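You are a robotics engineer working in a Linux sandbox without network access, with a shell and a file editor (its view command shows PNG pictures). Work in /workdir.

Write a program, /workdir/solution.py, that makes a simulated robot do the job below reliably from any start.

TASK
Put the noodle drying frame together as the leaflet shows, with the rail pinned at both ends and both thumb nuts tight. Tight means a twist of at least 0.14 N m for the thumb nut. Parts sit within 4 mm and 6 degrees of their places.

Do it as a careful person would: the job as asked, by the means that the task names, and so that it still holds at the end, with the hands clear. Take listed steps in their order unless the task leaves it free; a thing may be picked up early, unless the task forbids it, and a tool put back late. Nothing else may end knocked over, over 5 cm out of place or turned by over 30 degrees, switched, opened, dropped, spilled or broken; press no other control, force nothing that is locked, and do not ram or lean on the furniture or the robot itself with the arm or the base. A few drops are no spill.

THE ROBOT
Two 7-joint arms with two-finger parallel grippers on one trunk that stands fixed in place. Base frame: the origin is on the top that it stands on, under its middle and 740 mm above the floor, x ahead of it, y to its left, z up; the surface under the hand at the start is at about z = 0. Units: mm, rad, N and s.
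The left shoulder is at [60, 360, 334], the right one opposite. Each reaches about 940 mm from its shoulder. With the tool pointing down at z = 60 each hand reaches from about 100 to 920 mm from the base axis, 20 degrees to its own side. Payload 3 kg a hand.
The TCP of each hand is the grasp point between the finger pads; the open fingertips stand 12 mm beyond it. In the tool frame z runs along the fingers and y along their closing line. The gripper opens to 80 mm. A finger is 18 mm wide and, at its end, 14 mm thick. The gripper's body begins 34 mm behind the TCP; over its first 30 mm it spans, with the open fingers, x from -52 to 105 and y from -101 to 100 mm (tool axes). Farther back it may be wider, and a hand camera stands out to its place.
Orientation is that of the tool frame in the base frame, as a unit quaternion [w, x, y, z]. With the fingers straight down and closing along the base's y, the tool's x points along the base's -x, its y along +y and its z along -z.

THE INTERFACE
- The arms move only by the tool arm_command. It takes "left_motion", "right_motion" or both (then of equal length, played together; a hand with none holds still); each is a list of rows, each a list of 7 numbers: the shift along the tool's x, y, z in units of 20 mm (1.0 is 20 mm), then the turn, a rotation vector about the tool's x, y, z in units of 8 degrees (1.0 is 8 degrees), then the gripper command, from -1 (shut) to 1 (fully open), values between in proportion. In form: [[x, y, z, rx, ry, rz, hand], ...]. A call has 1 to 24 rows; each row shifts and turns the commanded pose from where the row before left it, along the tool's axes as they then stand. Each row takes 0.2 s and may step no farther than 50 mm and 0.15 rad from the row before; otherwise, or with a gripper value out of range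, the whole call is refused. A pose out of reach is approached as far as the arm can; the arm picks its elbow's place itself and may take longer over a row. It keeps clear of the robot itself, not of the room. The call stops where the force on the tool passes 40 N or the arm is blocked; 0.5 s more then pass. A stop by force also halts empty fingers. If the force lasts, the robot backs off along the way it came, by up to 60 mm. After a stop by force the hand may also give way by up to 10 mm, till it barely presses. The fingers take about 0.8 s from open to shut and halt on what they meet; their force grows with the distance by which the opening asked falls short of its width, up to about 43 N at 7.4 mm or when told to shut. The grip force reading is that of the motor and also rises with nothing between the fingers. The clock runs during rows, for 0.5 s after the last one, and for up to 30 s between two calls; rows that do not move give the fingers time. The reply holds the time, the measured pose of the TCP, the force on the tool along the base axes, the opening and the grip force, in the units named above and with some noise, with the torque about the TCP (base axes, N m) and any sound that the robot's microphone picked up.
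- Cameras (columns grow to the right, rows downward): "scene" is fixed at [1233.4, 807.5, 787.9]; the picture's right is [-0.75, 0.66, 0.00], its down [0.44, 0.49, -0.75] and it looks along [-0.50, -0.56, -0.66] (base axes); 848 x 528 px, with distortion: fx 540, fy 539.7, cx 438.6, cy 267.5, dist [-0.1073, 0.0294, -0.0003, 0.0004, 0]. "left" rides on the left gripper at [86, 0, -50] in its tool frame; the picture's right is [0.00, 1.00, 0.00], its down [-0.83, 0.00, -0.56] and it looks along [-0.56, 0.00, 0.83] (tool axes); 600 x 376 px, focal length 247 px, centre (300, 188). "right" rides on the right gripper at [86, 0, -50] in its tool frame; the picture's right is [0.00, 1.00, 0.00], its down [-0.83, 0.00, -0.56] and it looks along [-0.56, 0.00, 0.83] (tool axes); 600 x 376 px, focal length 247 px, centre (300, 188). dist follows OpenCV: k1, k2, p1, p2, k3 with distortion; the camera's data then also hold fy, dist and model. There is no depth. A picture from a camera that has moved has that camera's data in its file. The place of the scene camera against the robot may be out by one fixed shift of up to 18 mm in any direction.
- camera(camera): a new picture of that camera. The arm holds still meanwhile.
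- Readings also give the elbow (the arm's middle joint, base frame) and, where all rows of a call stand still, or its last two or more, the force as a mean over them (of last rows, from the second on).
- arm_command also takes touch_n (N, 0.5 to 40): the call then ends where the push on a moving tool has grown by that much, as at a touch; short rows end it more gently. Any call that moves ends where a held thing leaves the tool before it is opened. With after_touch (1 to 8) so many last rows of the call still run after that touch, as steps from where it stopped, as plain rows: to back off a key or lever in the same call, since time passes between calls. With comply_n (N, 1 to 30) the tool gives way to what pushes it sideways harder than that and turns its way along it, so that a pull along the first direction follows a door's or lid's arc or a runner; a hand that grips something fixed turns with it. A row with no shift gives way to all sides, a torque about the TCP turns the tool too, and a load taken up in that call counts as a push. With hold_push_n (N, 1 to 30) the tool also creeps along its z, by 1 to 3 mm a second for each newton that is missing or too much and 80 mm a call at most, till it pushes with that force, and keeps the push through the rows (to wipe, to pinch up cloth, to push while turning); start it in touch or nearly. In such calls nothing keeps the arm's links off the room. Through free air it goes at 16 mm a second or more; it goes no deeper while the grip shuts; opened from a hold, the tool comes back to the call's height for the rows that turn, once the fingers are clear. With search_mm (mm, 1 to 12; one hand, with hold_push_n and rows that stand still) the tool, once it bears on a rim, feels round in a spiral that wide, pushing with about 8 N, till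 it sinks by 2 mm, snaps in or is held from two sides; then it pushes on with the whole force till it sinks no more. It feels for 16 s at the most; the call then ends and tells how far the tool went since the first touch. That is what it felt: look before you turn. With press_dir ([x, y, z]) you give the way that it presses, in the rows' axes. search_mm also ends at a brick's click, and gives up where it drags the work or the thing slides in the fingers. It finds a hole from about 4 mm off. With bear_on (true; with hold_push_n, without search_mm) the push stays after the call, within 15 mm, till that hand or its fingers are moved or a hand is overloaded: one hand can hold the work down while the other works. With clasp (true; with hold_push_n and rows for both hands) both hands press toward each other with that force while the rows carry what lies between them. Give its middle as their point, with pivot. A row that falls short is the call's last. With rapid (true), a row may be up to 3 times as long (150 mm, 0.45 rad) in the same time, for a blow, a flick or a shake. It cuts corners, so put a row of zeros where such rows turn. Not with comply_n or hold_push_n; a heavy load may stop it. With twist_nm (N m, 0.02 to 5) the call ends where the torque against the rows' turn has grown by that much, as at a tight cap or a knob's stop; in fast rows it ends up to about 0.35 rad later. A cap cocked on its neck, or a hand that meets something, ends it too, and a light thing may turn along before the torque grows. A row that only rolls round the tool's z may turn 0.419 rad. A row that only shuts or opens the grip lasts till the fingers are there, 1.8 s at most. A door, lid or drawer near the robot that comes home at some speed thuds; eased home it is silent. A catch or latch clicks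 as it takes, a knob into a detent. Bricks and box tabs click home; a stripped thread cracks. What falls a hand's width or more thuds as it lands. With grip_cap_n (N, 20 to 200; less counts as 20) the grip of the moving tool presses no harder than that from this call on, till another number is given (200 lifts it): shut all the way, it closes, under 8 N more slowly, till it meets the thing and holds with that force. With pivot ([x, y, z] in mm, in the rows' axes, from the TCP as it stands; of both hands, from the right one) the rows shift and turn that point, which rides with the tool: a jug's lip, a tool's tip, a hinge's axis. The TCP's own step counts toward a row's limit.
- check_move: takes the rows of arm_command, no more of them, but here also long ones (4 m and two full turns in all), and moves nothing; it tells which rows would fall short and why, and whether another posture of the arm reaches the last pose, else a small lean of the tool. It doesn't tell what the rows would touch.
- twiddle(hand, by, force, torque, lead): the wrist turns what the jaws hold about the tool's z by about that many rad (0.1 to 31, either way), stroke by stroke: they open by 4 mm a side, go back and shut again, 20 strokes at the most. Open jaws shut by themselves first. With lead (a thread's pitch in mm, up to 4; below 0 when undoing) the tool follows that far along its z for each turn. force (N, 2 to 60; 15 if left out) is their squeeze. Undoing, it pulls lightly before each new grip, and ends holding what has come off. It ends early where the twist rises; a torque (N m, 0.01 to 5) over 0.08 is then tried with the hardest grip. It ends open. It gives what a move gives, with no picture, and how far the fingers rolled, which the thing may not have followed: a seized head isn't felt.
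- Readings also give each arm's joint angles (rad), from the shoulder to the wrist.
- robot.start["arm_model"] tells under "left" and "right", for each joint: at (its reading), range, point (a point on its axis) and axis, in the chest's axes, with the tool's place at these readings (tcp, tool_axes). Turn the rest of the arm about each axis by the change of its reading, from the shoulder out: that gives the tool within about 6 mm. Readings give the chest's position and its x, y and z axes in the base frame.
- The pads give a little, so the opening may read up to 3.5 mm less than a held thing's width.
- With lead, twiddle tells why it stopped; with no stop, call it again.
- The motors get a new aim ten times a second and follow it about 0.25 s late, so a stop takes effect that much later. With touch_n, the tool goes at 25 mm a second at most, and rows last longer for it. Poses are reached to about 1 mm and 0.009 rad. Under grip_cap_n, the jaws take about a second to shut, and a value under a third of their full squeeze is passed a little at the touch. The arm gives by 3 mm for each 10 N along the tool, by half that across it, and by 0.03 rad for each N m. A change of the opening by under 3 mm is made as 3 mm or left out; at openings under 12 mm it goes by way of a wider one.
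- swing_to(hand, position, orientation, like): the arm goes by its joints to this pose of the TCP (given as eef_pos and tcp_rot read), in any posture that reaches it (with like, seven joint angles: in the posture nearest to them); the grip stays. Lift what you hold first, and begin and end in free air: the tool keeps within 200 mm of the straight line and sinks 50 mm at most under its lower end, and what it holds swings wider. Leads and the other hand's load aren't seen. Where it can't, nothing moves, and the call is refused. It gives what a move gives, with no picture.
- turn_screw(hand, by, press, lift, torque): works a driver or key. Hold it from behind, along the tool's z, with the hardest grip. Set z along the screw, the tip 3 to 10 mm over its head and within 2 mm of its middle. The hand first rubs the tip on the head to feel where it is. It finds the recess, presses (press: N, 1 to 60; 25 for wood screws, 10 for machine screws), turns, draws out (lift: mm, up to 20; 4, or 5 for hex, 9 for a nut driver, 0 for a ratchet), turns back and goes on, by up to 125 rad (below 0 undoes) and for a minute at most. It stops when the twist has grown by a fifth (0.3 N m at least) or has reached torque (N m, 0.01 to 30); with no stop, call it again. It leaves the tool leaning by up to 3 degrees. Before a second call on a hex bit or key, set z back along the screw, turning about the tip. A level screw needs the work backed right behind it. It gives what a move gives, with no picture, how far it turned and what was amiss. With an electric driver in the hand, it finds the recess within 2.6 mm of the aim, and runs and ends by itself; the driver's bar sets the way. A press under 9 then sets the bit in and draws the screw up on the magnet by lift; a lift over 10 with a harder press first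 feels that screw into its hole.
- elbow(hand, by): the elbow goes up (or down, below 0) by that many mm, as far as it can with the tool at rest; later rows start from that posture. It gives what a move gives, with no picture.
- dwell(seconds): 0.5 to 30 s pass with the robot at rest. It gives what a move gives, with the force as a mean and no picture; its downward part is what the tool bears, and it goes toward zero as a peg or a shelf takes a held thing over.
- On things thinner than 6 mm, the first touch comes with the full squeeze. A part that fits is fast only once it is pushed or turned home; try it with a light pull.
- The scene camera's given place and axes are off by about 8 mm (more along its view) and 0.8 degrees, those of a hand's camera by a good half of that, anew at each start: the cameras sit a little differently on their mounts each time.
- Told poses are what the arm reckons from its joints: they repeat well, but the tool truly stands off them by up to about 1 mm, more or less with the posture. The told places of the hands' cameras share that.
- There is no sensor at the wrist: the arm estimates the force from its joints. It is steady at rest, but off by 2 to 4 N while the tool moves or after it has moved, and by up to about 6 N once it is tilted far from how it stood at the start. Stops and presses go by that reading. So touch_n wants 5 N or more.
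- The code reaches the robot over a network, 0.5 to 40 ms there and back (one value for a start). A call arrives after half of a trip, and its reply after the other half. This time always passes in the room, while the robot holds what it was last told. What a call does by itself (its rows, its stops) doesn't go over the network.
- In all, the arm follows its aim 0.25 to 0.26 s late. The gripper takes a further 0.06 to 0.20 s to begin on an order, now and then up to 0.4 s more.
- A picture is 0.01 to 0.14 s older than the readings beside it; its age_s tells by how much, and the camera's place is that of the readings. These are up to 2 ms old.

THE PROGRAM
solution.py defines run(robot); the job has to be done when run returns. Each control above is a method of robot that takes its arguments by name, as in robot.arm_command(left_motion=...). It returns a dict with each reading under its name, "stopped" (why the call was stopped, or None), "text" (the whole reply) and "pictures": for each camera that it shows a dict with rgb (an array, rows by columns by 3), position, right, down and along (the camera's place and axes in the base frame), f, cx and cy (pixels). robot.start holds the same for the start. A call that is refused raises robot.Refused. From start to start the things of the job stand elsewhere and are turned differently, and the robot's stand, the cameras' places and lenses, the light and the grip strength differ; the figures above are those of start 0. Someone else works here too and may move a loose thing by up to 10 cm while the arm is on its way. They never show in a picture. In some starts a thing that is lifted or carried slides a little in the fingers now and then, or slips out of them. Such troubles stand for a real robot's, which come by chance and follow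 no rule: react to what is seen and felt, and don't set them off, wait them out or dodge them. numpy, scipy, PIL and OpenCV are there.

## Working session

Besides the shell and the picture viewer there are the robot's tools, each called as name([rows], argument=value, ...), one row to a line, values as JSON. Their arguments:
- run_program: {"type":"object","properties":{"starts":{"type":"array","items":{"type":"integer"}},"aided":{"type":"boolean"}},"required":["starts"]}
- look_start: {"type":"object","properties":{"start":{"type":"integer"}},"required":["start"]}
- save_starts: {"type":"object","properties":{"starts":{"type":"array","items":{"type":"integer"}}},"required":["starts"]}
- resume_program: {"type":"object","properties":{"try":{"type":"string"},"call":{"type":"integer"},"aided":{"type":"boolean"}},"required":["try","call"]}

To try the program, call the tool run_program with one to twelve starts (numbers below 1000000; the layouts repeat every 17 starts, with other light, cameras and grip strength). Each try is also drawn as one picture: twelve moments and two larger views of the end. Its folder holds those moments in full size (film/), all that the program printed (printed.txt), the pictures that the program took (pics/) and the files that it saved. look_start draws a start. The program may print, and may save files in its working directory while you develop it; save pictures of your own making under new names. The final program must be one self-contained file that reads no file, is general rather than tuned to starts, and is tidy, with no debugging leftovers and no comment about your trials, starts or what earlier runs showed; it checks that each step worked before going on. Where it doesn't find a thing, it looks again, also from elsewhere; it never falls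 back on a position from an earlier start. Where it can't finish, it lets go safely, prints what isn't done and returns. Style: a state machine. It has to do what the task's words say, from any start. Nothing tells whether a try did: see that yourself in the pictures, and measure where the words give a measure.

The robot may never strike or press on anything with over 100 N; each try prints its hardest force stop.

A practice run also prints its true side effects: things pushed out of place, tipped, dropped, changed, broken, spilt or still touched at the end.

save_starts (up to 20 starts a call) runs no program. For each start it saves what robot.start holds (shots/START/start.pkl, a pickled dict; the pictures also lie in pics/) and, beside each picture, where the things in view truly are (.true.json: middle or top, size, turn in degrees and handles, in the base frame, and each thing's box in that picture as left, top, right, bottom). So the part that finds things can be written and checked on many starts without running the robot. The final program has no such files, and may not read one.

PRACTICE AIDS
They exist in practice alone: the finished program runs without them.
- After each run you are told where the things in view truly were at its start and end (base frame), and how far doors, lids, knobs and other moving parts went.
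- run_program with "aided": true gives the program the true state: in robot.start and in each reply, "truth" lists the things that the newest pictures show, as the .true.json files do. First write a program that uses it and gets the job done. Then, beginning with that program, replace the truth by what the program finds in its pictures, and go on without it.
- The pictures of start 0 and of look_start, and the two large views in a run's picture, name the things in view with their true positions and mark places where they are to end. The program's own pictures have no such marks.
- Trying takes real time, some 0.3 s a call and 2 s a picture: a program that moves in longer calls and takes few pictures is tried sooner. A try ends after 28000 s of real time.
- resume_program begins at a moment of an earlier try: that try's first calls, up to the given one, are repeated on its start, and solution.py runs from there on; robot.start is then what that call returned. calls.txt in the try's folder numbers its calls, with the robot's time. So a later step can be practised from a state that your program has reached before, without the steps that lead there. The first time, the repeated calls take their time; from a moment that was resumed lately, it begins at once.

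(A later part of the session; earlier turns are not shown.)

```bash
cd /workdir && cat src/h_picking.py
```

```text
# ----------------------------------------------------------------------------
# Choosing a grip and picking a part up
# ----------------------------------------------------------------------------

def handling(**values):
    return SimpleNamespace(**values)


ANY_WAY_ROUND = [turn(Z, a) for a in range(0, 360, 15)]
END_FOR_END = [pose(), turn(Z, 180)]


def grips(stations, tilts, rise=0.0):
    return [(station, tilt, rise) for station in stations for tilt in tilts]


ROUND = {"pin": 18.0, "nut": 24.8, "rod": 12.0}     # widths
PIN_HEAD = [(8.5, -60, 0), (9.5, -52, 0), (8.5, -67, 0)]
TILTS = (0, -20, 20, -40)

# centre and axis: where and along what the part is gripped; bite: how far the fingertips reach
# below the centre; slack: opening over its width; grips: how far from the centre, with what tilt
# and how much higher, the best first; moving: grips that are good enough to move it elsewhere;
# seated: grips for a part that is in the frame; rests: the ways in which it may be put down.
# A rail or an arm that lies on the wrong face is stood on end, to be taken by its other faces,
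# and a nut that lies upside down is tipped on to its rim.
HANDLING = {
    "upright": handling(centre=(0, 0, 55), axis=Z, bite=6, slack=(14, 8, 4), symmetry=END_FOR_END,
                        grips=grips([0], (20, 15, 10, 0)), moving=grips((0, 40, -40, 90), TILTS), seated=[],
                        rests=RESTS["upright"]),
    "rail": handling(centre=(0, 0, 0), axis=X, bite=7.5, slack=(14, 8, 4),
                     symmetry=END_FOR_END + [turn(X, 180), turn(Y, 180)],
                     grips=grips([12 - RAIL_END], (25, 20, 15)) + grips([7], (-65, -72), RAIL_END - 18),
                     moving=grips((0, 60, 120), TILTS) + grips((0, 60, 120), (0, -20), 8) + [(-120, 20, 0)],
                     seated=[(-RAIL_END - 5, 25, 0), (RAIL_END + 5, -45, 0), (-25, 0, 0)],
                     rests=[RESTS["rail"][0], shift(0, 0, RAIL_END) @ turn(Y, 90), RESTS["rail"][1]]),
    "arm": handling(centre=(0, 0, 11), axis=Y, bite=8, slack=(14, 8, 4), symmetry=END_FOR_END,
                    grips=grips([0], (0, -12, 12, -24, 24)) + [(4, -75, 0), (-4, 75, 0), (4, -66, 0)],
                    moving=grips((47, 77, -77), TILTS) + grips((47, 77), [0], 8), seated=[],
                    rests=[pose(), shift(0, 0, 108) @ turn(X, 90) @ shift(0, 0, -11), *RESTS["arm"][1:]]),
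    "pin": handling(centre=(0, 0, 10), axis=Z, bite=6, slack=(14, 8, 4), symmetry=ANY_WAY_ROUND,
                    grips=PIN_HEAD + [(-5, 20, 0), (-5, 10, 0), (-10, 20, 0), (-13, 25, 0)],
                    moving=PIN_HEAD + grips((0, -5), TILTS), seated=PIN_HEAD, rests=RESTS["pin"]),
    "nut": handling(centre=(0, 0, 8), axis=Z, bite=4, slack=(14, 8, 4), symmetry=ANY_WAY_ROUND,
                    grips=grips([0], (0, -15, 25)) + [(3, -35, 0), (4, -45, 0)],
                    moving=grips([0], (0, -15, -25)) + [(0, 25, -1.5), (3, -35, 0), (4, -45, 0), (3, -50, -1)],
                    seated=[(0, 0, 0)],
                    rests=RESTS["nut"][:2] + [shift(0, 0, 14) @ turn(Y, 105) @ shift(0, 0, -8), RESTS["nut"][2]]),
    "rod": handling(centre=(0, 0, 0), axis=X, bite=4.5, slack=(12, 5), symmetry=END_FOR_END,
                    grips=grips((0, 30, 60), (0, -15, 15, -30)), moving=grips((0, 70, 130, -130), TILTS),
                    seated=grips((0, 40), (0, -15)), rests=RESTS["rod"][1:2]),
}


def fingertip_depth(tilt):
    """How far the lowest corner of the fingers stands under the TCP."""
    return 12 * np.cos(np.radians(tilt)) + 9 * abs(np.sin(np.radians(tilt)))


def width_of(part, local):
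    """The width between the fingers of a part whose pose is given in the tool's axes."""
    return ROUND.get(part.kind) or float(np.ptp(corners(part.shape.hull.moved(local))[..., 1]))


def between_pads(part, local):
    """A held part's pose once the pads have squared and centred it."""
    h = HANDLING[part.kind]
    if part.kind in ROUND:
        axis = local[:3, :3] @ h.axis
        square = aligned(axis, axis * (1, 0, 1))
    else:
        across = local[:3, np.abs(local[1, :3]).argmax()]
        square = aligned(across, Y * np.sign(across[1]))
    local = square @ local
    return shift(0, -carry(local, h.centre)[1], 0) @ local


def grip_groups(part, choices):
    """Groups of equivalent tool poses on a resting part, each with its cost."""
    h, T = HANDLING[part.kind], part.world()
    centre, axis = carry(T, h.centre), T[:3, :3] @ h.axis
    if abs(axis[2]) < 0.7:
        groups = [(way, [heading(way)]) for way in (axis, -axis)]
    else:
        yaws = heading(T[:3, np.abs(T[2, :3]).argmin()]) + np.arange(0, 360, 15)
        groups = [(X, yaws)] if part.kind in ROUND else [(X, [yaw]) for yaw in yaws[::6]]
    for (k, (station, tilt, rise)), (way, yaws) in itertools.product(enumerate(choices), groups):
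        height = max(centre[2] + station * way[2] - h.bite + rise, 2.5) + fingertip_depth(tilt)
        yield 0.3 * min(k, 8), [shift(*centre[:2], height) @ turn(Z, yaw) @ shift(station * length(way[:2]), 0, 0)
                                @ tool_turn(0, tilt) for yaw in yaws]


def best_route(hand, routes, opening, obstacles, near=None, tries=14):
    """Of the routes of the tool, the one that the arm follows best: cost, index, first posture."""
    routes = np.array(routes)
    bulk = hand.arm.hand_bulk(opening).moved(routes)
    gaps = bulk.gaps(obstacles, 8)
    costs = np.where(gaps.min((1, 2)) > 0.8, (8 - gaps[..., :len(hand.arm.palm)].min((1, 2))) / 8, np.inf)
    usable = np.flatnonzero(np.isfinite(costs))
    if not len(usable):
        return np.inf, None, None
    strain, joints = hand.arm.postures(routes[usable], obstacles, near, tries)
    best = np.argmin(strain + costs[usable])
    return strain[best] + costs[usable[best]], usable[best], joints[best, 0]


def tool_routes(part, grip, paths):
    """The tool's routes that take a part so gripped along one of the paths, any way round."""
    routes = [[T @ S @ grip for T in path] for path in paths for S in HANDLING[part.kind].symmetry]
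    return [route + [route[-1] @ shift(0, 0, -RETREAT)] for route in routes]


def covered(place, part):
    """Whether another part lies on a loose one."""
    others = Boxes.joined([p.shape.solid.moved(p.local) for p in place.loose() if p is not part and p.kind != "block"])
    lifted = np.array([shift(0, 0, rise) @ part.local for rise in (10, 20, 30)])
    return part.parent is None and part.shape.solid.moved(lifted).gaps(others).min() < -3


def pick_options(place, part, choices):
    """Yields the ways in which a hand can take a resting part."""
    obstacles = place.obstacles(ignoring=[part])
    own, pads = part.shape.hull.moved(part.world()), Boxes.spanning((both(9), both(4), (-6, 12)))
    for cost, tools in [] if covered(place, part) else grip_groups(part, choices):
        local = inverse(tools[0]) @ part.world()
        width, span = width_of(part, between_pads(part, local)), width_of(part, local)
        routes = [[shift(0, 0, rise) @ tool for rise in (HOVER + 10, 25, 12, 0)] for tool in tools]
        for hand in place.hands.values():
            if hand.arm.palm.moved(tools[0]).gaps(own).min() < 0.5 or pads.moved(tools[0]).gaps(own).min() > -3:
                continue
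            for k, slack in enumerate(HANDLING[part.kind].slack):
                strain, best, joints = best_route(hand, routes, span + slack, obstacles, hand.joints)
                if np.isfinite(strain):
                    yield SimpleNamespace(cost=cost + strain + k, hand=hand, part=part, width=width, joints=joints,
                                          opening=span + slack, grip=inverse(part.world()) @ tools[best], rest=None)
                    break


def best_option(place, options, paths):
    """Of the ways to take a part, the best from which the hand can go on along one of the paths."""
    best = None
    for option in sorted(options, key=lambda o: o.cost):
        if best is None or option.cost < best.cost:
            routes = tool_routes(option.part, option.grip, paths)
            cost = option.cost + best_route(option.hand, routes, option.width + 5, place.obstacles([option.part]))[0]
            if np.isfinite(cost) and (best is None or cost < best.cost):
                best = SimpleNamespace(**{**vars(option), "cost": cost})
    return best


def plan_pick(place, part, paths):
    return best_option(place, pick_options(place, part, HANDLING[part.kind].grips), paths)


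IN_HAND = (0.5, 0.3, 0.5, 0.25, 0.3, 0.25)      # leeway of a held part, in the tool's axes
SLID = (3, 0.4, 3, 0.4, 4, 0.4)                 # the same once it has slid


def search_close(views, part, others, spans):
    """A search in close views, which do not show the ends of a rod."""
    before = part.local
    search(views, part, others, spans)
    if part.kind == "rod":
        part.local = part.local @ shift((inverse(part.local) @ before)[0, 3], 0, 0)


def approach(place, plan):
    """Takes the open hand to over a part, as planned."""
    hand = plan.hand
    place.park(place.other(hand))
    hand.open()
    place.travel(hand, plan.joints, shift(0, 0, HOVER + 10) @ plan.part.world() @ plan.grip)


def descend(place, plan):
    """Lowers the fingers round the part."""
    hand, tool = plan.hand, plan.part.world() @ plan.grip
    hand.opening = plan.opening
    hand.glide(shift(0, 0, HOVER) @ tool, rest=3)
    if hand.glide(shift(0, 0, 18) @ tool, tool, step=5, rest=1, touch_n=15):
        hand.glide(shift(0, 0, HOVER) @ tool, step=12)
        if plan.part.parent is None:
            place.felt = Boxes.joined([place.felt, fingers(plan.opening).grown(-3).moved(tool)])
        raise Trouble(f"the hand met something over the {plan.part.kind}")


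def take_hold(place, plan):
    hand = plan.hand
    descend(place, plan)
    hand.set_fingers(0)
    if abs(hand.gap - plan.width + 1.5) > 3.5:
        hand.set_fingers(plan.opening)
        raise Trouble(f"the fingers missed the {plan.part.kind}")
    hand.held_width = plan.width


def pick_up(place, plan):
    """Takes a part as planned, after a close look at it, and lifts it."""
    hand, part = plan.hand, plan.part
    approach(place, plan)
    views = [place.picture(hand.name), place.picture("scene")]
    search_close(views[:1], part, place.parts, (4, 4, 0, 0, 0, 0))
    fit(views[:1], [part], {part: (1.5, 1.5, 0.7, 0.1, 0.1, 2)}, place.parts)
    if place.check_loose(views, part.local[:3, 3]):
        raise Trouble("something has been moved")
    take_hold(place, plan)
    place.felt = Boxes()
    part.attach(hand.name, between_pads(part, inverse(hand.pose) @ part.local))
    hand.load = part
    hand.glide(shift(0, 0, 10) @ hand.aim, shift(0, 0, HOVER + 10) @ hand.aim, step=15)


def onlookers(views, hand):
    """The leeway of the hands' poses in views from other hands than this one."""
    return {view.tools[view.mount.parent]: (1, 1, 1, 0.15, 0.15, 0.15) for view in views
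            if view.mount.parent and not (hand and view.mount is hand.mount)}


def check_grip(place, hand, views):
    """Finds how the held part sits in the fingers, also where it has slid; tells whether it could."""
    part = hand.load
    first = fit(views, [part], {part: IN_HAND, **onlookers(views, hand)}, place.parts)
    if first.share(part) < 0.85:
        slid = Part(part.kind, part.anchor, hand.name)
        others = [p for p in place.parts if p is not part]
        search_close(views, slid, others, (14, 0, 14, 0, 20, 0))
        second = fit(views, [slid], {slid: SLID, **onlookers(views, hand)}, others)
        if second.amount(slid) > 1.15 * first.amount(part) + 2:
            print('SLID',six(part.local),six(slid.local),first.share(part),second.share(slid),file=LOG)
            part.attach(hand.name, slid.local)
            return not second.under(0.45, slid)
    print('  grip',part.kind,round(first.share(part),2),round(first.amount(part)),file=LOG)
    return not first.under(0.45, part)


def let_go(hand, slack):
    """Opens the fingers a little and draws the hand back."""
    hand.load = None
    hand.set_fingers(hand.held_width + slack)
    hand.glide(hand.aim @ shift(0, 0, -15), hand.aim @ shift(0, 0, -RETREAT), step=12)


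def bring(place, hand, paths):
    """Carries the held part to the start of the best path; tells which one that is and
    relabels the part so that it follows the path as it stands."""
    part = hand.load
    symmetry = HANDLING[part.kind].symmetry
    routes = tool_routes(part, inverse(part.local), paths)
    cost, best, joints = best_route(hand, routes, hand.gap + 5, place.obstacles_for(hand), hand.joints, 40)
    if not np.isfinite(cost):
        raise NoRoom(f"the {part.kind} cannot be brought to its place as it is held")
    part.attach(hand.name, part.local @ inverse(symmetry[best % len(symmetry)]))
    place.travel(hand, joints, routes[best][0])
    return best // len(symmetry)


def set_down_path(rest):
    return [shift(0, 0, rise) @ rest for rise in (HOVER, 20, 1.5)]


def spare_rests(place, part, rest):
    """Poses in which a part would rest that way on bare table, with room round it
    and away from the table's edges, the handiest first."""
    turns = []
    for T in (turn(Z, yaw) @ rest for yaw in range(0, 360, 45)):
        if all(apart(T @ S, other)[1] > 10 for S in HANDLING[part.kind].symmetry for other in turns):
            turns.append(T)
    clear = 4 * cv2.distanceTransform(place.bare_table.astype(np.uint8), cv2.DIST_L2, 3)
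    rests = np.array([shift(spot) @ T for spot in ground(REACH, 4)[::9, ::9][clear[::9, ::9] > 40] for T in turns])
    outlines = corners(part.shape.hull).reshape(-1, 3) @ rests[:, :2, :3].transpose(0, 2, 1) + rests[:, None, :2, 3]
    bare = sample(clear, (outlines - np.array(REACH)[:, 0]) / 4).min(1)
    inside = np.minimum(outlines - place.table_top[:, 0], place.table_top[:, 1] - outlines).min((1, 2))
    others = [p.shape.hull.moved(p.local) for p in place.parts if p is not part and p.parent is None]
    room = part.shape.hull.moved(rests).gaps(Boxes.joined(others + [place.site()]), 100).min(1)
    stretch = np.min([np.linalg.norm(rests[:, :2, 3] - h.arm.points[0, :2], axis=1) for h in place.hands.values()], 0)
    distance = np.linalg.norm(rests[:, :2, 3] - part.world(place.tools())[:2, 3], axis=1)
    costs = distance / 4 + 2 * np.maximum(np.abs(stretch - 570) - 110, 0) - 2 * room - 3 * np.minimum(inside, 170)
    chosen = []
    for k in np.argsort(costs):
        if (room[k] > 35 and bare[k] > 30 and inside[k] > 60 and len(chosen) < 60
                and all(length(rests[k] - T) > 80 or length((rests[k] - T)[:3, :3]) > 0.1 for T in chosen)):
            chosen.append(rests[k])
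    return chosen


def relays(place, part):
    """Yields, for each way in which a part may rest, the plans that put it down so on a spare spot."""
    options = list(pick_options(place, part, HANDLING[part.kind].moving))

    def plans(rests):
        misses = 0
        for rest in rests:
            plan = best_option(place, options, [set_down_path(rest)])
            if plan:
                plan.rest = rest
                yield plan
            misses = 0 if plan else misses + 1
            if misses > 30:
                return

    for way in HANDLING[part.kind].rests if options else []:
        yield plans(spare_rests(place, part, way))


def plan_relay(place, part, paths, future=None, limit=np.inf):
    """A way to move a part to a spot from which it can be taken along one of the paths
    for less than the limit, once things stand as they do in the future workplace."""
    future = copy.copy(future or place)
    others = [p for p in future.parts if p is not part]
    for plans in relays(place, part):
        good = []
        for plan in plans:
            future.parts = others + [Part(part.kind, plan.rest)]
            onward = plan_pick(future, future.parts[-1], paths)
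            if onward and onward.cost < limit:
                plan.cost += onward.cost
                good.append(plan)
                if len(good) == 4:
                    break
        if good:
            return min(good, key=lambda plan: plan.cost)
    return None


def plan_move(place, parts):
    """A way to move one of the parts that have not been moved yet to a spot with room round it."""
    return next((plan for part in parts if part not in place.moved
                 for plans in relays(place, part) for plan in plans), None)


def set_down(place, hand, rests):
    """Puts the held part down on the table in one of the poses, and sees whether it stays there."""
    part = hand.load
    rest = rests[bring(place, hand, [set_down_path(T) for T in rests])]
    seen = check_grip(place, hand, [place.picture(hand.name)])
    tool = rest @ inverse(part.local)
    stopped = hand.glide(shift(0, 0, 12) @ tool, shift(0, 0, -1) @ tool, step=4, touch_n=7, rest=1)
    if seen and stopped and hand.pose[2, 3] > tool[2, 3] + 5:
        hand.glide(shift(0, 0, HOVER) @ tool, step=12)
        place.bare_table &= np.linalg.norm(ground(REACH, 4) - rest[:3, 3] * (1, 1, 0), axis=2) > 40
        raise Trouble(f"something is in the way where the {part.kind} was to be put down")
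    part.attach(None, rest)
    place.moved.append(part)
    let_go(hand, 12)
    hand.open()
    place.check_loose([place.picture(hand.name), place.picture("scene")], rest[:3, 3])


def put_aside(place, hand):
    """Puts the held part down wherever there is room for it."""
    place.park(place.other(hand))
    for way in HANDLING[hand.load.kind].rests:
        rests = spare_rests(place, hand.load, way)
        for first in range(0, len(rests), 5):
            with contextlib.suppress(NoRoom):
                return set_down(place, hand, rests[first:first + 5])
    raise Trouble(f"there is no room to put the {hand.load.kind} down")
```

```bash
cd /workdir && cat src/i_joining.py
```

```text
# ----------------------------------------------------------------------------
# Putting parts into the frame
# ----------------------------------------------------------------------------

# Leeway of the plank on the table and of each part in its place
PLAY = {
    "plank": (1.5, 1.5, 0.7, 0.05, 0.05, 0.4),
    "upright": (0.4, 0.4, 0.4, 1, 1, 1),
    "rail": (1.5, 0.8, 0.5, 1, 0.3, 0.3),
    "pin": (0.5, 0.5, 0.5, 1, 1, 0.1),
    "arm": (0.4, 0.4, 0.4, 1, 1, 1.2),
    "nut": (0.3, 0.3, 1, 0.5, 0.5, 0.1),
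    "rod": (2, 1.5, 1, 0.1, 0.4, 0.5),
}

# How far the parts that have more leeway than a fit takes up may have shifted between two looks
SLACK = {"plank": (24, 24, 0, 0, 0, 6), "upright": (0, 0, 0, 1.5, 2, 0), "rail": (5, 0, 0, 0, 0, 0)}

# Heights over the seat at which the part is looked at (hover), starts to go in (depth) and
# stops (end); peek: how far it is held aside at first to show its place; corner: the corner
# that goes in first, leaning by lean degrees, dip deep and aside by lead, before it is slid
# home and set straight
ENTRIES = {
    "upright": handling(hover=41, depth=TENON, end=0, peek=5, corner=(8, 15, -TENON), lean=8, dip=2.2, lead=-1.3),
    "arm": handling(hover=50, depth=20, end=0, peek=45, corner=(8.5, 10.5, 0), lean=11, dip=1.8, lead=1.3),
    "pin": handling(hover=42, depth=30, end=0, peek=20, corner=None),
    "nut": handling(hover=27, depth=15, end=6, peek=0, corner=None),
    "rod": handling(hover=34, depth=10, end=0, peek=0, corner=None),
}
PIVOTING = (0.7, 0.3, 0.7, 0.25, 1.5, 0.25)                     # leeway of the rail or a pin in the fingers
NUDGES = ((0, 0), (0, 0), (0, -1), (0, 1), (1, 0), (-1, 0))     # aims of one try after another
PITCH = 1.0              # of the studs' thread
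TIGHT = 0.22             # N m, the twist that the nuts are tightened with
ASTRAY = 2.3             # how far from its place a part is set right
AWKWARD = 3.5            # cost of a plan that is worth avoiding
RAIL_SHORT = 22.0        # how far short of its place the rail's first stroke ends


class Slot:
    """A place in the frame: on which other place's part it sits, and where."""

    def __init__(self, kind, host, offset):
        self.kind, self.host, self.offset, self.part = kind, host, offset, None
        self.settled = False        # the part needs no more sliding or turning
        self.corrections = 0

    def seat(self):
        return self.host.part.world() @ self.offset

    def goal(self):
        """Where the part is to be taken: a pin takes the rail along to the middle."""
        return self.seat() @ shift(-self.host.error()[0] if self.kind == "pin" else 0, 0, 0)

    def fill(self, part, offset=pose()):
        self.part = part
        part.attach(self.host.part, self.offset @ offset)

    def error(self):
        """How far the part stands from its place."""
        return (inverse(self.offset) @ self.part.local)[:3, 3]


def frame_slots(plank):
    """The places in the leaflet's order."""
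    base = SimpleNamespace(part=plank)
    uprights = [Slot("upright", base, shift(side * POST_X, 0, PLANK_TOP)) for side in both(1)]
    rail = Slot("rail", base, shift(0, 0, PLANK_TOP + WINDOW))
    height = PLANK_TOP + SHOULDER + NOTCH_FLOOR + ROD_RADIUS
    return (uprights + [rail] + [Slot("pin", rail, shift(side * PIN_X, 0, 8)) for side in both(1)]
            + [Slot("arm", host, shift(0, 0, SHOULDER)) for host in uprights]
            + [Slot("nut", host, shift(0, 0, SHOULDER + ARM_TOP)) for host in uprights]
            + [Slot("rod", base, shift(0, y, height)) for y in NOTCHES])


def with_riders(place, part):
    return [part] + [other for other in place.parts if other.rides_on(part)]


def measure_frame(place, views, hand=None, wider=None):
    """Fits the frame as far as it is built, and what the hand holds, to the views."""
    plank, frame = place.plank, with_riders(place, place.plank)
    for part in frame:
        if part.kind in ("rail", "rod"):
            part.anchor = part.anchor @ shift((inverse(part.anchor) @ part.local)[0, 3], 0, 0)
    free = {part: PLAY[part.kind] for part in frame}
    if hand and hand.load:
        free[hand.load] = IN_HAND
    free.update(wider or {})
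    parts = list(free)
    free.update(onlookers(views, hand))
    plank.local = levelled(plank.local)

    def poses():
        return {node: (node.local, node.anchor) for node in free}

    def restore(saved):
        for node in free:
            node.local, node.anchor = saved[node]

    before = poses()
    result = fit(views, parts, free, place.parts)
    for part in (part for part in frame if part.kind in SLACK):
        group, fitted, enough = with_riders(place, part), poses(), 0.95 if part.kind == "rail" else 0.82
        if result.under(enough, part) or result.under(enough, *group):
            search(views, part, place.parts, SLACK[part.kind])
            if np.allclose(part.local, fitted[part][0]):
                continue
            if part.kind == "rail":
                part.anchor = part.local
            second = fit(views, parts, free, place.parts)
            if second.amount(*parts) > result.amount(*parts) + 1 + 0.04 * result.expected(*group):
                print('SHIFTED',part.kind,six(fitted[part][0]),six(part.local),round(result.amount(*parts)),round(second.amount(*parts)),file=LOG)
                result = second
            else:
                restore(fitted)
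    if result.under(0.5, *frame):
        print('LOST FRAME',shares(result),file=LOG)
        restore(before)
        raise Trouble("the frame is not where it was")
    return result


def entry_paths(kind):
    """The ways in, as poses of the part relative to its seat: from where it is looked
    at, over the rim, and on till it sits."""
    e, paths = ENTRIES[kind], []
    for sx, sy in itertools.product(both(1), both(1)) if e.corner else ((1, 1), (-1, 1)):
        start = [shift(-sx * e.peek, 0, e.hover), shift(0, 0, e.hover)]
        if not e.corner:
            paths.append(start + [shift(0, 0, e.depth + rise) for rise in (3, -4, -7)] + [shift(0, 0, e.end)])
            continue

        def leaning(share, aside, height):
            lean = pose(spin(np.radians(e.lean * share) * np.array([-sy, sx, 0])))
            return shift(sx * aside, sy * aside, e.depth + height) @ about(np.multiply(e.corner, (sx, sy, 1)), lean)

        home = -np.sign(e.lead)
        paths.append(start + [leaning(1, e.lead, 4), leaning(1, e.lead, -e.dip), leaning(1, home * 1.3, -e.dip),
                              leaning(0.5, home * 1.3, -e.dip - 1), leaning(0, home * 1.2, -e.dip - 3),
                              leaning(0, home, -e.dip - 7), shift(sx * home * 0.7, sy * home * 0.7, 0)])
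    return paths


def paths_to(slot):
    if slot.kind == "rail":
        stroke = np.linspace(-RAIL_END - POST_X - 45, -RAIL_SHORT, 8)
        return [[slot.seat() @ S @ shift(x, 0, 0) for x in stroke] for S in END_FOR_END]
    return [[slot.goal() @ T for T in path] for path in entry_paths(slot.kind)]


def foresee(place, kind):
    """The workplace as it will be when a kind of part is due, and that kind's slots."""
    future, slots = copy.copy(place), frame_slots(place.plank)
    earlier = list(itertools.takewhile(lambda slot: slot.kind != kind, slots))
    for slot in earlier:
        slot.fill(Part(slot.kind, pose()))
    future.parts = [p for p in place.parts if all(p.kind != s.kind for s in earlier)] + [s.part for s in earlier]
    return future, [slot for slot in slots if slot.kind == kind]


def pairings(place, slots):
    """Shares loose parts out among slots: (part, slot, plan), without a plan where it is out of reach."""
    parts = place.loose(slots[0].kind)
    plans = [[plan_pick(place, part, paths_to(slot)) for slot in slots] for part in parts]
    costs = np.reshape([[plan.cost if plan else 30.0 for plan in row] for row in plans], (len(parts), len(slots)))
    return [(parts[i], slots[j], plans[i][j]) for i, j in zip(*linear_sum_assignment(costs))]


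def plan_clearing(place, parts):
    """A way to move aside another part that lies close to these."""
    wanted = Boxes.joined([part.shape.hull.moved(part.local) for part in parts])
    gaps = {part: part.shape.hull.moved(part.local).gaps(wanted, 60).min()
            for part in place.loose() if part not in parts and part.kind != "block"}
    return plan_move(place, sorted((part for part in gaps if gaps[part] < 60), key=gaps.get))


def plan_fetching(place):
    """A way to move out, before the frame is in the way, a part that would be hard to reach."""
    for kind in ("nut", "pin", "arm", "rail"):
        future, slots = foresee(place, kind)
        for part, slot, direct in pairings(future, slots):
            cost = direct.cost if direct else np.inf
            hemmed_in = kind == "nut" and part.shape.hull.moved(part.local).gaps(place.site(), 130).min() < 130
            if part in place.moved or (cost < AWKWARD and not hemmed_in):
                continue
            print('FETCH',kind,cost,hemmed_in,file=LOG)
            plan = plan_relay(place, part, paths_to(slot), future, max(cost - 1, AWKWARD - 1))
            if not plan and not direct and not any(pick_options(future, part, HANDLING[kind].moving)):
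                plan = plan_move(place, [part]) or plan_clearing(place, [part])
            if plan:
                return plan
    return None


def plan_step(place, slots):
    """The way to fill one of the slots, the harder of two first, else to make that possible."""
    kind = slots[0].kind
    for first in range(0, len(slots), 2):
        ready = [(plan, slot) for _, slot, plan in pairings(place, slots[first:first + 2]) if plan]
        if ready:
            return (min if len(slots) > 2 else max)(ready, key=lambda pair: pair[0].cost)
    for slot, part in itertools.product(slots[:2], place.loose(kind)):
        plan = plan_relay(place, part, paths_to(slot))
        if plan:
            return plan, None
    plan = plan_move(place, place.loose(kind)) or plan_clearing(place, place.loose(kind))
    if not plan:
        place.felt = Boxes()
        raise Trouble(f"no {kind} can be taken to its place")
    return plan, None


def lower_into(place, hand, slot):
    """Brings the held part to its slot and sets it in from above. The other hand watches
    a pin, whose head hides its tip from the hand's own camera, and any second try."""
    part, entry = hand.load, ENTRIES[slot.kind]
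    path = entry_paths(slot.kind)[bring(place, hand, paths_to(slot))]
    foot = part.shape.edges[:, 2].min()

    def tools(poses, aside=pose()):
        return [slot.goal() @ T @ aside @ inverse(part.local) for T in poses]

    def height():
        return (inverse(slot.seat()) @ hand.pose @ part.local)[2, 3]

    for attempt, nudge in enumerate(NUDGES):
        if (attempt or slot.kind == "pin") and place.other(hand).parked:
            spots = np.array([carry(slot.goal() @ T, foot * Z) for T in (path[0], path[2])])
            place.watch(hand, spots, tools(path) + [tools(path)[-1] @ shift(0, 0, -RETREAT)])
        views = place.close_views()
        if not check_grip(place, hand, views):
            raise Trouble(f"the {part.kind} does not sit in the fingers as it should")
        result = measure_frame(place, views, hand, {part: PIVOTING} if slot.kind == "pin" else None)
        if result.under(0.4, *with_riders(place, slot.host.part)):
            raise Trouble(f"the place of the {part.kind} is not where it should be")
        off_centre = (inverse(slot.goal()) @ slot.seat())[0, 3]
        aside = shift(*nudge, 0) @ about(10 * Z, pose(spin(-off_centre / (SHANK + 10) * Y)))
        print('  aim inhand',six(part.local),'host',six(slot.host.part.local),file=LOG)
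        hand.glide(*tools(path[1:3], aside), step=10, rest=1)
        print('  over',(inverse(slot.seat()) @ hand.pose @ part.local)[:3,3].round(1),hand.force,file=LOG)
        stopped = hand.glide(*tools(path[3:-2], aside), *tools(path[-2:-1]), step=1.6, touch_n=12)
        print('entered',slot.kind,bool(stopped),(inverse(slot.seat()) @ hand.pose @ part.local)[:3,3].round(1),hand.force,file=LOG)
        if not stopped and height() < path[-2][2, 3] + 1.5:
            hand.glide(shift(0, 0, -0.8) @ tools(path)[-1], step=4, touch_n=10)
            print('home',(inverse(slot.seat()) @ hand.pose @ part.local)[:3,3].round(1),hand.force,file=LOG)
            if height() < entry.end + 2.5:
                return
        hand.glide(shift(0, 0, entry.hover - height()) @ hand.aim, tools(path)[0], step=8)
    raise Trouble(f"the {slot.kind} does not go in")


def leave_in(place, hand, slot, part, height=0.0):
    """Lets go of a part that is in its slot, so high over the seat, and checks that it sits there."""
    if slot.kind == "pin":
        slot.host.fill(slot.host.part)
    slot.fill(part, shift(0, 0, height))
    slot.settled = slot.kind != "nut"
    let_go(hand, 5 if slot.kind == "rod" else 10)
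    hand.open()
    views = place.close_views() + [place.picture("scene")]
    result = measure_frame(place, views, hand, {part: np.add(PLAY[part.kind], (0, 0, 2, 0, 0, 0))})
    print('seated',part.kind,six(inverse(slot.offset)@part.local),'host',six(slot.host.part.local),file=LOG)
    if result.under(0.5, part) or length(slot.error() - height * Z) > 4.5:
        raise Trouble(f"the {part.kind} does not sit in its place")


def reach_for(place, slot):
    """Takes a hand to over a part that is in the frame, from where it can take it to its goal."""
    part, plans = slot.part, []
    for plan in pick_options(place, part, HANDLING[slot.kind].seated):
        end = slot.goal() @ plan.grip
        route = [part.world() @ plan.grip, end, end @ shift(0, 0, -RETREAT)]
        plan.cost += best_route(plan.hand, [route], plan.opening, place.obstacles([part]), plan.joints)[0]
        plans += [plan] if np.isfinite(plan.cost) else []
    if not plans:
        raise NoRoom(f"no hand can get at the {slot.kind} in the frame")
    plan = min(plans, key=lambda plan: plan.cost)
    approach(place, plan)
    if measure_frame(place, [place.picture(plan.hand.name), place.picture("scene")], plan.hand).under(0.5, part):
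        raise Trouble(f"the {slot.kind} is not where it was")
    print('REACH',slot.kind,plan.hand.name,round(plan.cost,2),slot.error(),six(plan.grip),file=LOG)
    return plan


def set_right(place, slot):
    """Takes hold of a part that is in the frame, and slides it to its place."""
    plan = reach_for(place, slot)
    take_hold(place, plan)
    plan.hand.glide(slot.goal() @ inverse(slot.part.world()) @ plan.hand.aim, step=4, touch_n=20, rest=1)
    leave_in(place, plan.hand, slot, slot.part)


def tighten(place, slot):
    """Turns a nut that is on its stud down till the twist has twice risen to what is asked."""
    plan, nut, stops = reach_for(place, slot), slot.part, 0
    hand = plan.hand
    descend(place, plan)
    for _ in range(10):
        reply = hand.call("twiddle", hand=hand.name, by=4 * np.pi, lead=PITCH, torque=TIGHT)
        hand.aim, hand.opening = hand.pose, hand.gap
        if hand.gap < plan.width - 5:
            raise Trouble("the fingers have lost the nut")
        rolled = reply.get("fingers rolled", 0.0)
        slot.fill(nut, shift(0, 0, max(0, slot.error()[2] - PITCH * rolled / (2 * np.pi))))
        measure_frame(place, [place.picture(hand.name)], hand)
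        print('  screwed',rolled,slot.error(),[t[1] for t in truths(place.robot,'nut')],file=LOG)
        stops = stops + 1 if "twist" in (reply["stopped"] or "") and (not stops or rolled < 1) else 0
        if stops >= 2 and slot.error()[2] < 1.5:
            slot.settled = True
            hand.glide(shift(0, 0, RETREAT) @ hand.aim, step=12)
            return
        upright = aligned(hand.aim[:3, 2], -Z) @ hand.aim
        hand.glide(pose(upright[:3, :3], (nut.world() @ plan.grip)[:3, 3]), step=3, rest=1)
    raise Trouble("the nut does not get tight")


def thread_rail(place, hand, slot):
    """Slides the held rail through both windows while the other hand watches from the far end."""
    part, watcher = hand.load, place.other(hand)
    way = END_FOR_END[bring(place, hand, paths_to(slot))]
    line = slot.seat() @ way
    place.unseen = part.shape.hull.moved(line)
    place.aim_camera(watcher, line[:3, 3], [slanted(heading(-line[:3, 0]) + aside, slant)
                                            for aside in (-55, -35, 35, 55) for slant in (75, 60)], 300)
    place.unseen = Boxes()

    def rail_at(x=None):
        """The point of the rail's axis that is so far along its place, else its tip."""
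        rail = inverse(slot.seat() @ way) @ hand.pose @ part.local
        return carry(rail, (RAIL_END if x is None else x - rail[0, 3]) * X)

    def look():
        views = place.close_views() + [place.picture("scene")]
        check_grip(place, hand, views)
        measure_frame(place, views, hand, {part: PIVOTING})
        part.anchor = part.local
        print('  look tip',rail_at(),'w1',rail_at(-POST_X)[1:],'inhand',six(part.local),'plank',six(place.plank.local),file=LOG)

    def move_tip(*tip):
        """Once the rail is well through the first window, it is steered about that."""
        bearing = np.r_[-POST_X, np.clip(rail_at(-POST_X)[1:], -2, 2)]
        rail = shift(tip) @ aligned(X, tip - bearing if tip[0] > 0 else X) @ shift(-RAIL_END, 0, 0)
        return hand.glide(slot.seat() @ way @ rail @ inverse(part.local), step=8, rest=1)

    def slides_to(*tip):
        """Moves the tip on; tells whether the frame stayed where it was."""
        before = place.plank.local
        stopped = move_tip(*tip)
        look()
        return not stopped and length((place.plank.local - before)[:2, 3]) < 2.5

    def passes(face):
        for aside in NUDGES:
            aim = np.array(aside) * 1.5
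            for _ in range(3):
                slides_to(face - 20, *aim)
                slides_to(face - 6, *aim)
                if length(rail_at()[1:] - aim) < 1.1:
                    break
            if slides_to(face + 11, *aim):
                return True
        return False

    try:
        look()
        if not (passes(-POST_X - 8) and all(slides_to(x, 0, 0) or slides_to(x + 5, 0, 0) for x in (-70, -20, 35))
                and passes(POST_X - 8)):
            raise Trouble("the rail does not go through the windows")
    except Trouble:
        move_tip(-POST_X - 45, 0, 0)
        raise
    move_tip(RAIL_END - RAIL_SHORT, 0, 0)
    slot.fill(part, way @ shift(-RAIL_SHORT, 0, 0) @ way)
    slot.settled = False
    let_go(hand, 14)


# ----------------------------------------------------------------------------
# Checking the frame
# ----------------------------------------------------------------------------

def look_at_frame(place):
    """Pictures of the frame from over both of its ends and from the scene camera."""
    frame, views = place.plank.local, []
    for side in both(1):
        outward = side * frame[:3, 0]
        directions = [slanted(heading(-outward) + aside, slant) for aside in (-40, 0, 40) for slant in (25, 40)]
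        for hand in sorted(place.hands.values(), key=lambda h: (h.parked, -h.side * outward[1])):
            with contextlib.suppress(NoRoom):
                place.park(place.other(hand))
                views.append(place.view_of(hand, carry(frame, (side * 40, 0, 170)), directions, 300))
                break
    return views + [place.picture("scene")]


def locate_frame(place, views):
    """Finds the plank, with all that is on it, also where it has been moved."""
    plank, before, frame = place.plank, place.plank.local, with_riders(place, place.plank)

    def share():
        return fit(views, frame, {plank: FLAT}, place.parts).share(*frame)

    trials = [(share(), plank.local)]
    if trials[0][0] < 0.7:
        others = [part for part in place.parts if part not in frame]
        seen = [T for view in views for _, T in guesses(view, plank.shape, pose(), around(before, 150), others, 2)]
        for T in [before] + seen:
            plank.local = T if T[:3, 0] @ before[:3, 0] > 0 else T @ turn(Z, 180)
            search(views, plank, place.parts, (30, 30, 0, 0, 0, 5))
            trials.append((share(), plank.local))
        print('LOCATE',six(before),[(round(t[0],2),six(t[1])[[0,1,5]].tolist()) for t in trials],file=LOG)
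    score, plank.local = max(trials, key=lambda trial: trial[0])
    if score < 0.5:
        plank.local = before
        raise Trouble("the plank is not in view")


def inspect_frame(place, slots):
    """Measures the frame afresh. Empties the slots that have lost their parts, and fills
    those in which a missing part turns out to be."""
    height = max(corners(p.shape.hull.moved(p.world()))[..., 2].max() for p in with_riders(place, place.plank))
    room = Boxes.spanning((both(210), both(160), (0, height))).moved(place.plank.local)
    place.unseen = Boxes.joined([slab(50), room])
    views = look_at_frame(place)
    place.unseen = Boxes()
    locate_frame(place, views)
    for slot in slots:
        if slot.part and slot.kind in ("rod", "rail"):
            search(views, slot.part, place.parts, (45, 0, 0, 0, 0, 0))
    result = measure_frame(place, views)
    place.check_loose(views)
    for slot in reversed(slots):
        if slot.part and len(with_riders(place, slot.part)) == 1:
            colour, shown = colour_fit(views, slot.part, place.parts)
            print('  inspect',slot.kind,six(inverse(slot.offset)@slot.part.local),round(result.share(slot.part),2),round(result.amount(slot.part)),np.round([colour,shown],2),file=LOG)
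            if shown > 0.3 and (colour < 0.25 or result.under(0.25 / colour, slot.part)):
                place.forget(slot.part)
                slot.part = None
    for slot in slots:
        if not slot.part and slot.host.part and place.missing(slot.kind):
            part = Part(slot.kind, slot.offset, slot.host.part)
            along, up = 45 * (slot.kind in ("rod", "rail")), 7 * (slot.kind == "nut")
            search(views, part, place.parts, (along, 0, up, 0, 0, 0))
            if merit(views, part, place.parts, PLAY[slot.kind]) > 0.75:
                print('FOUND IN SLOT',slot.kind,file=LOG)
                slot.fill(part, inverse(slot.offset) @ part.local)
                slot.settled = slot.kind != "nut"
                place.parts.append(part)
```

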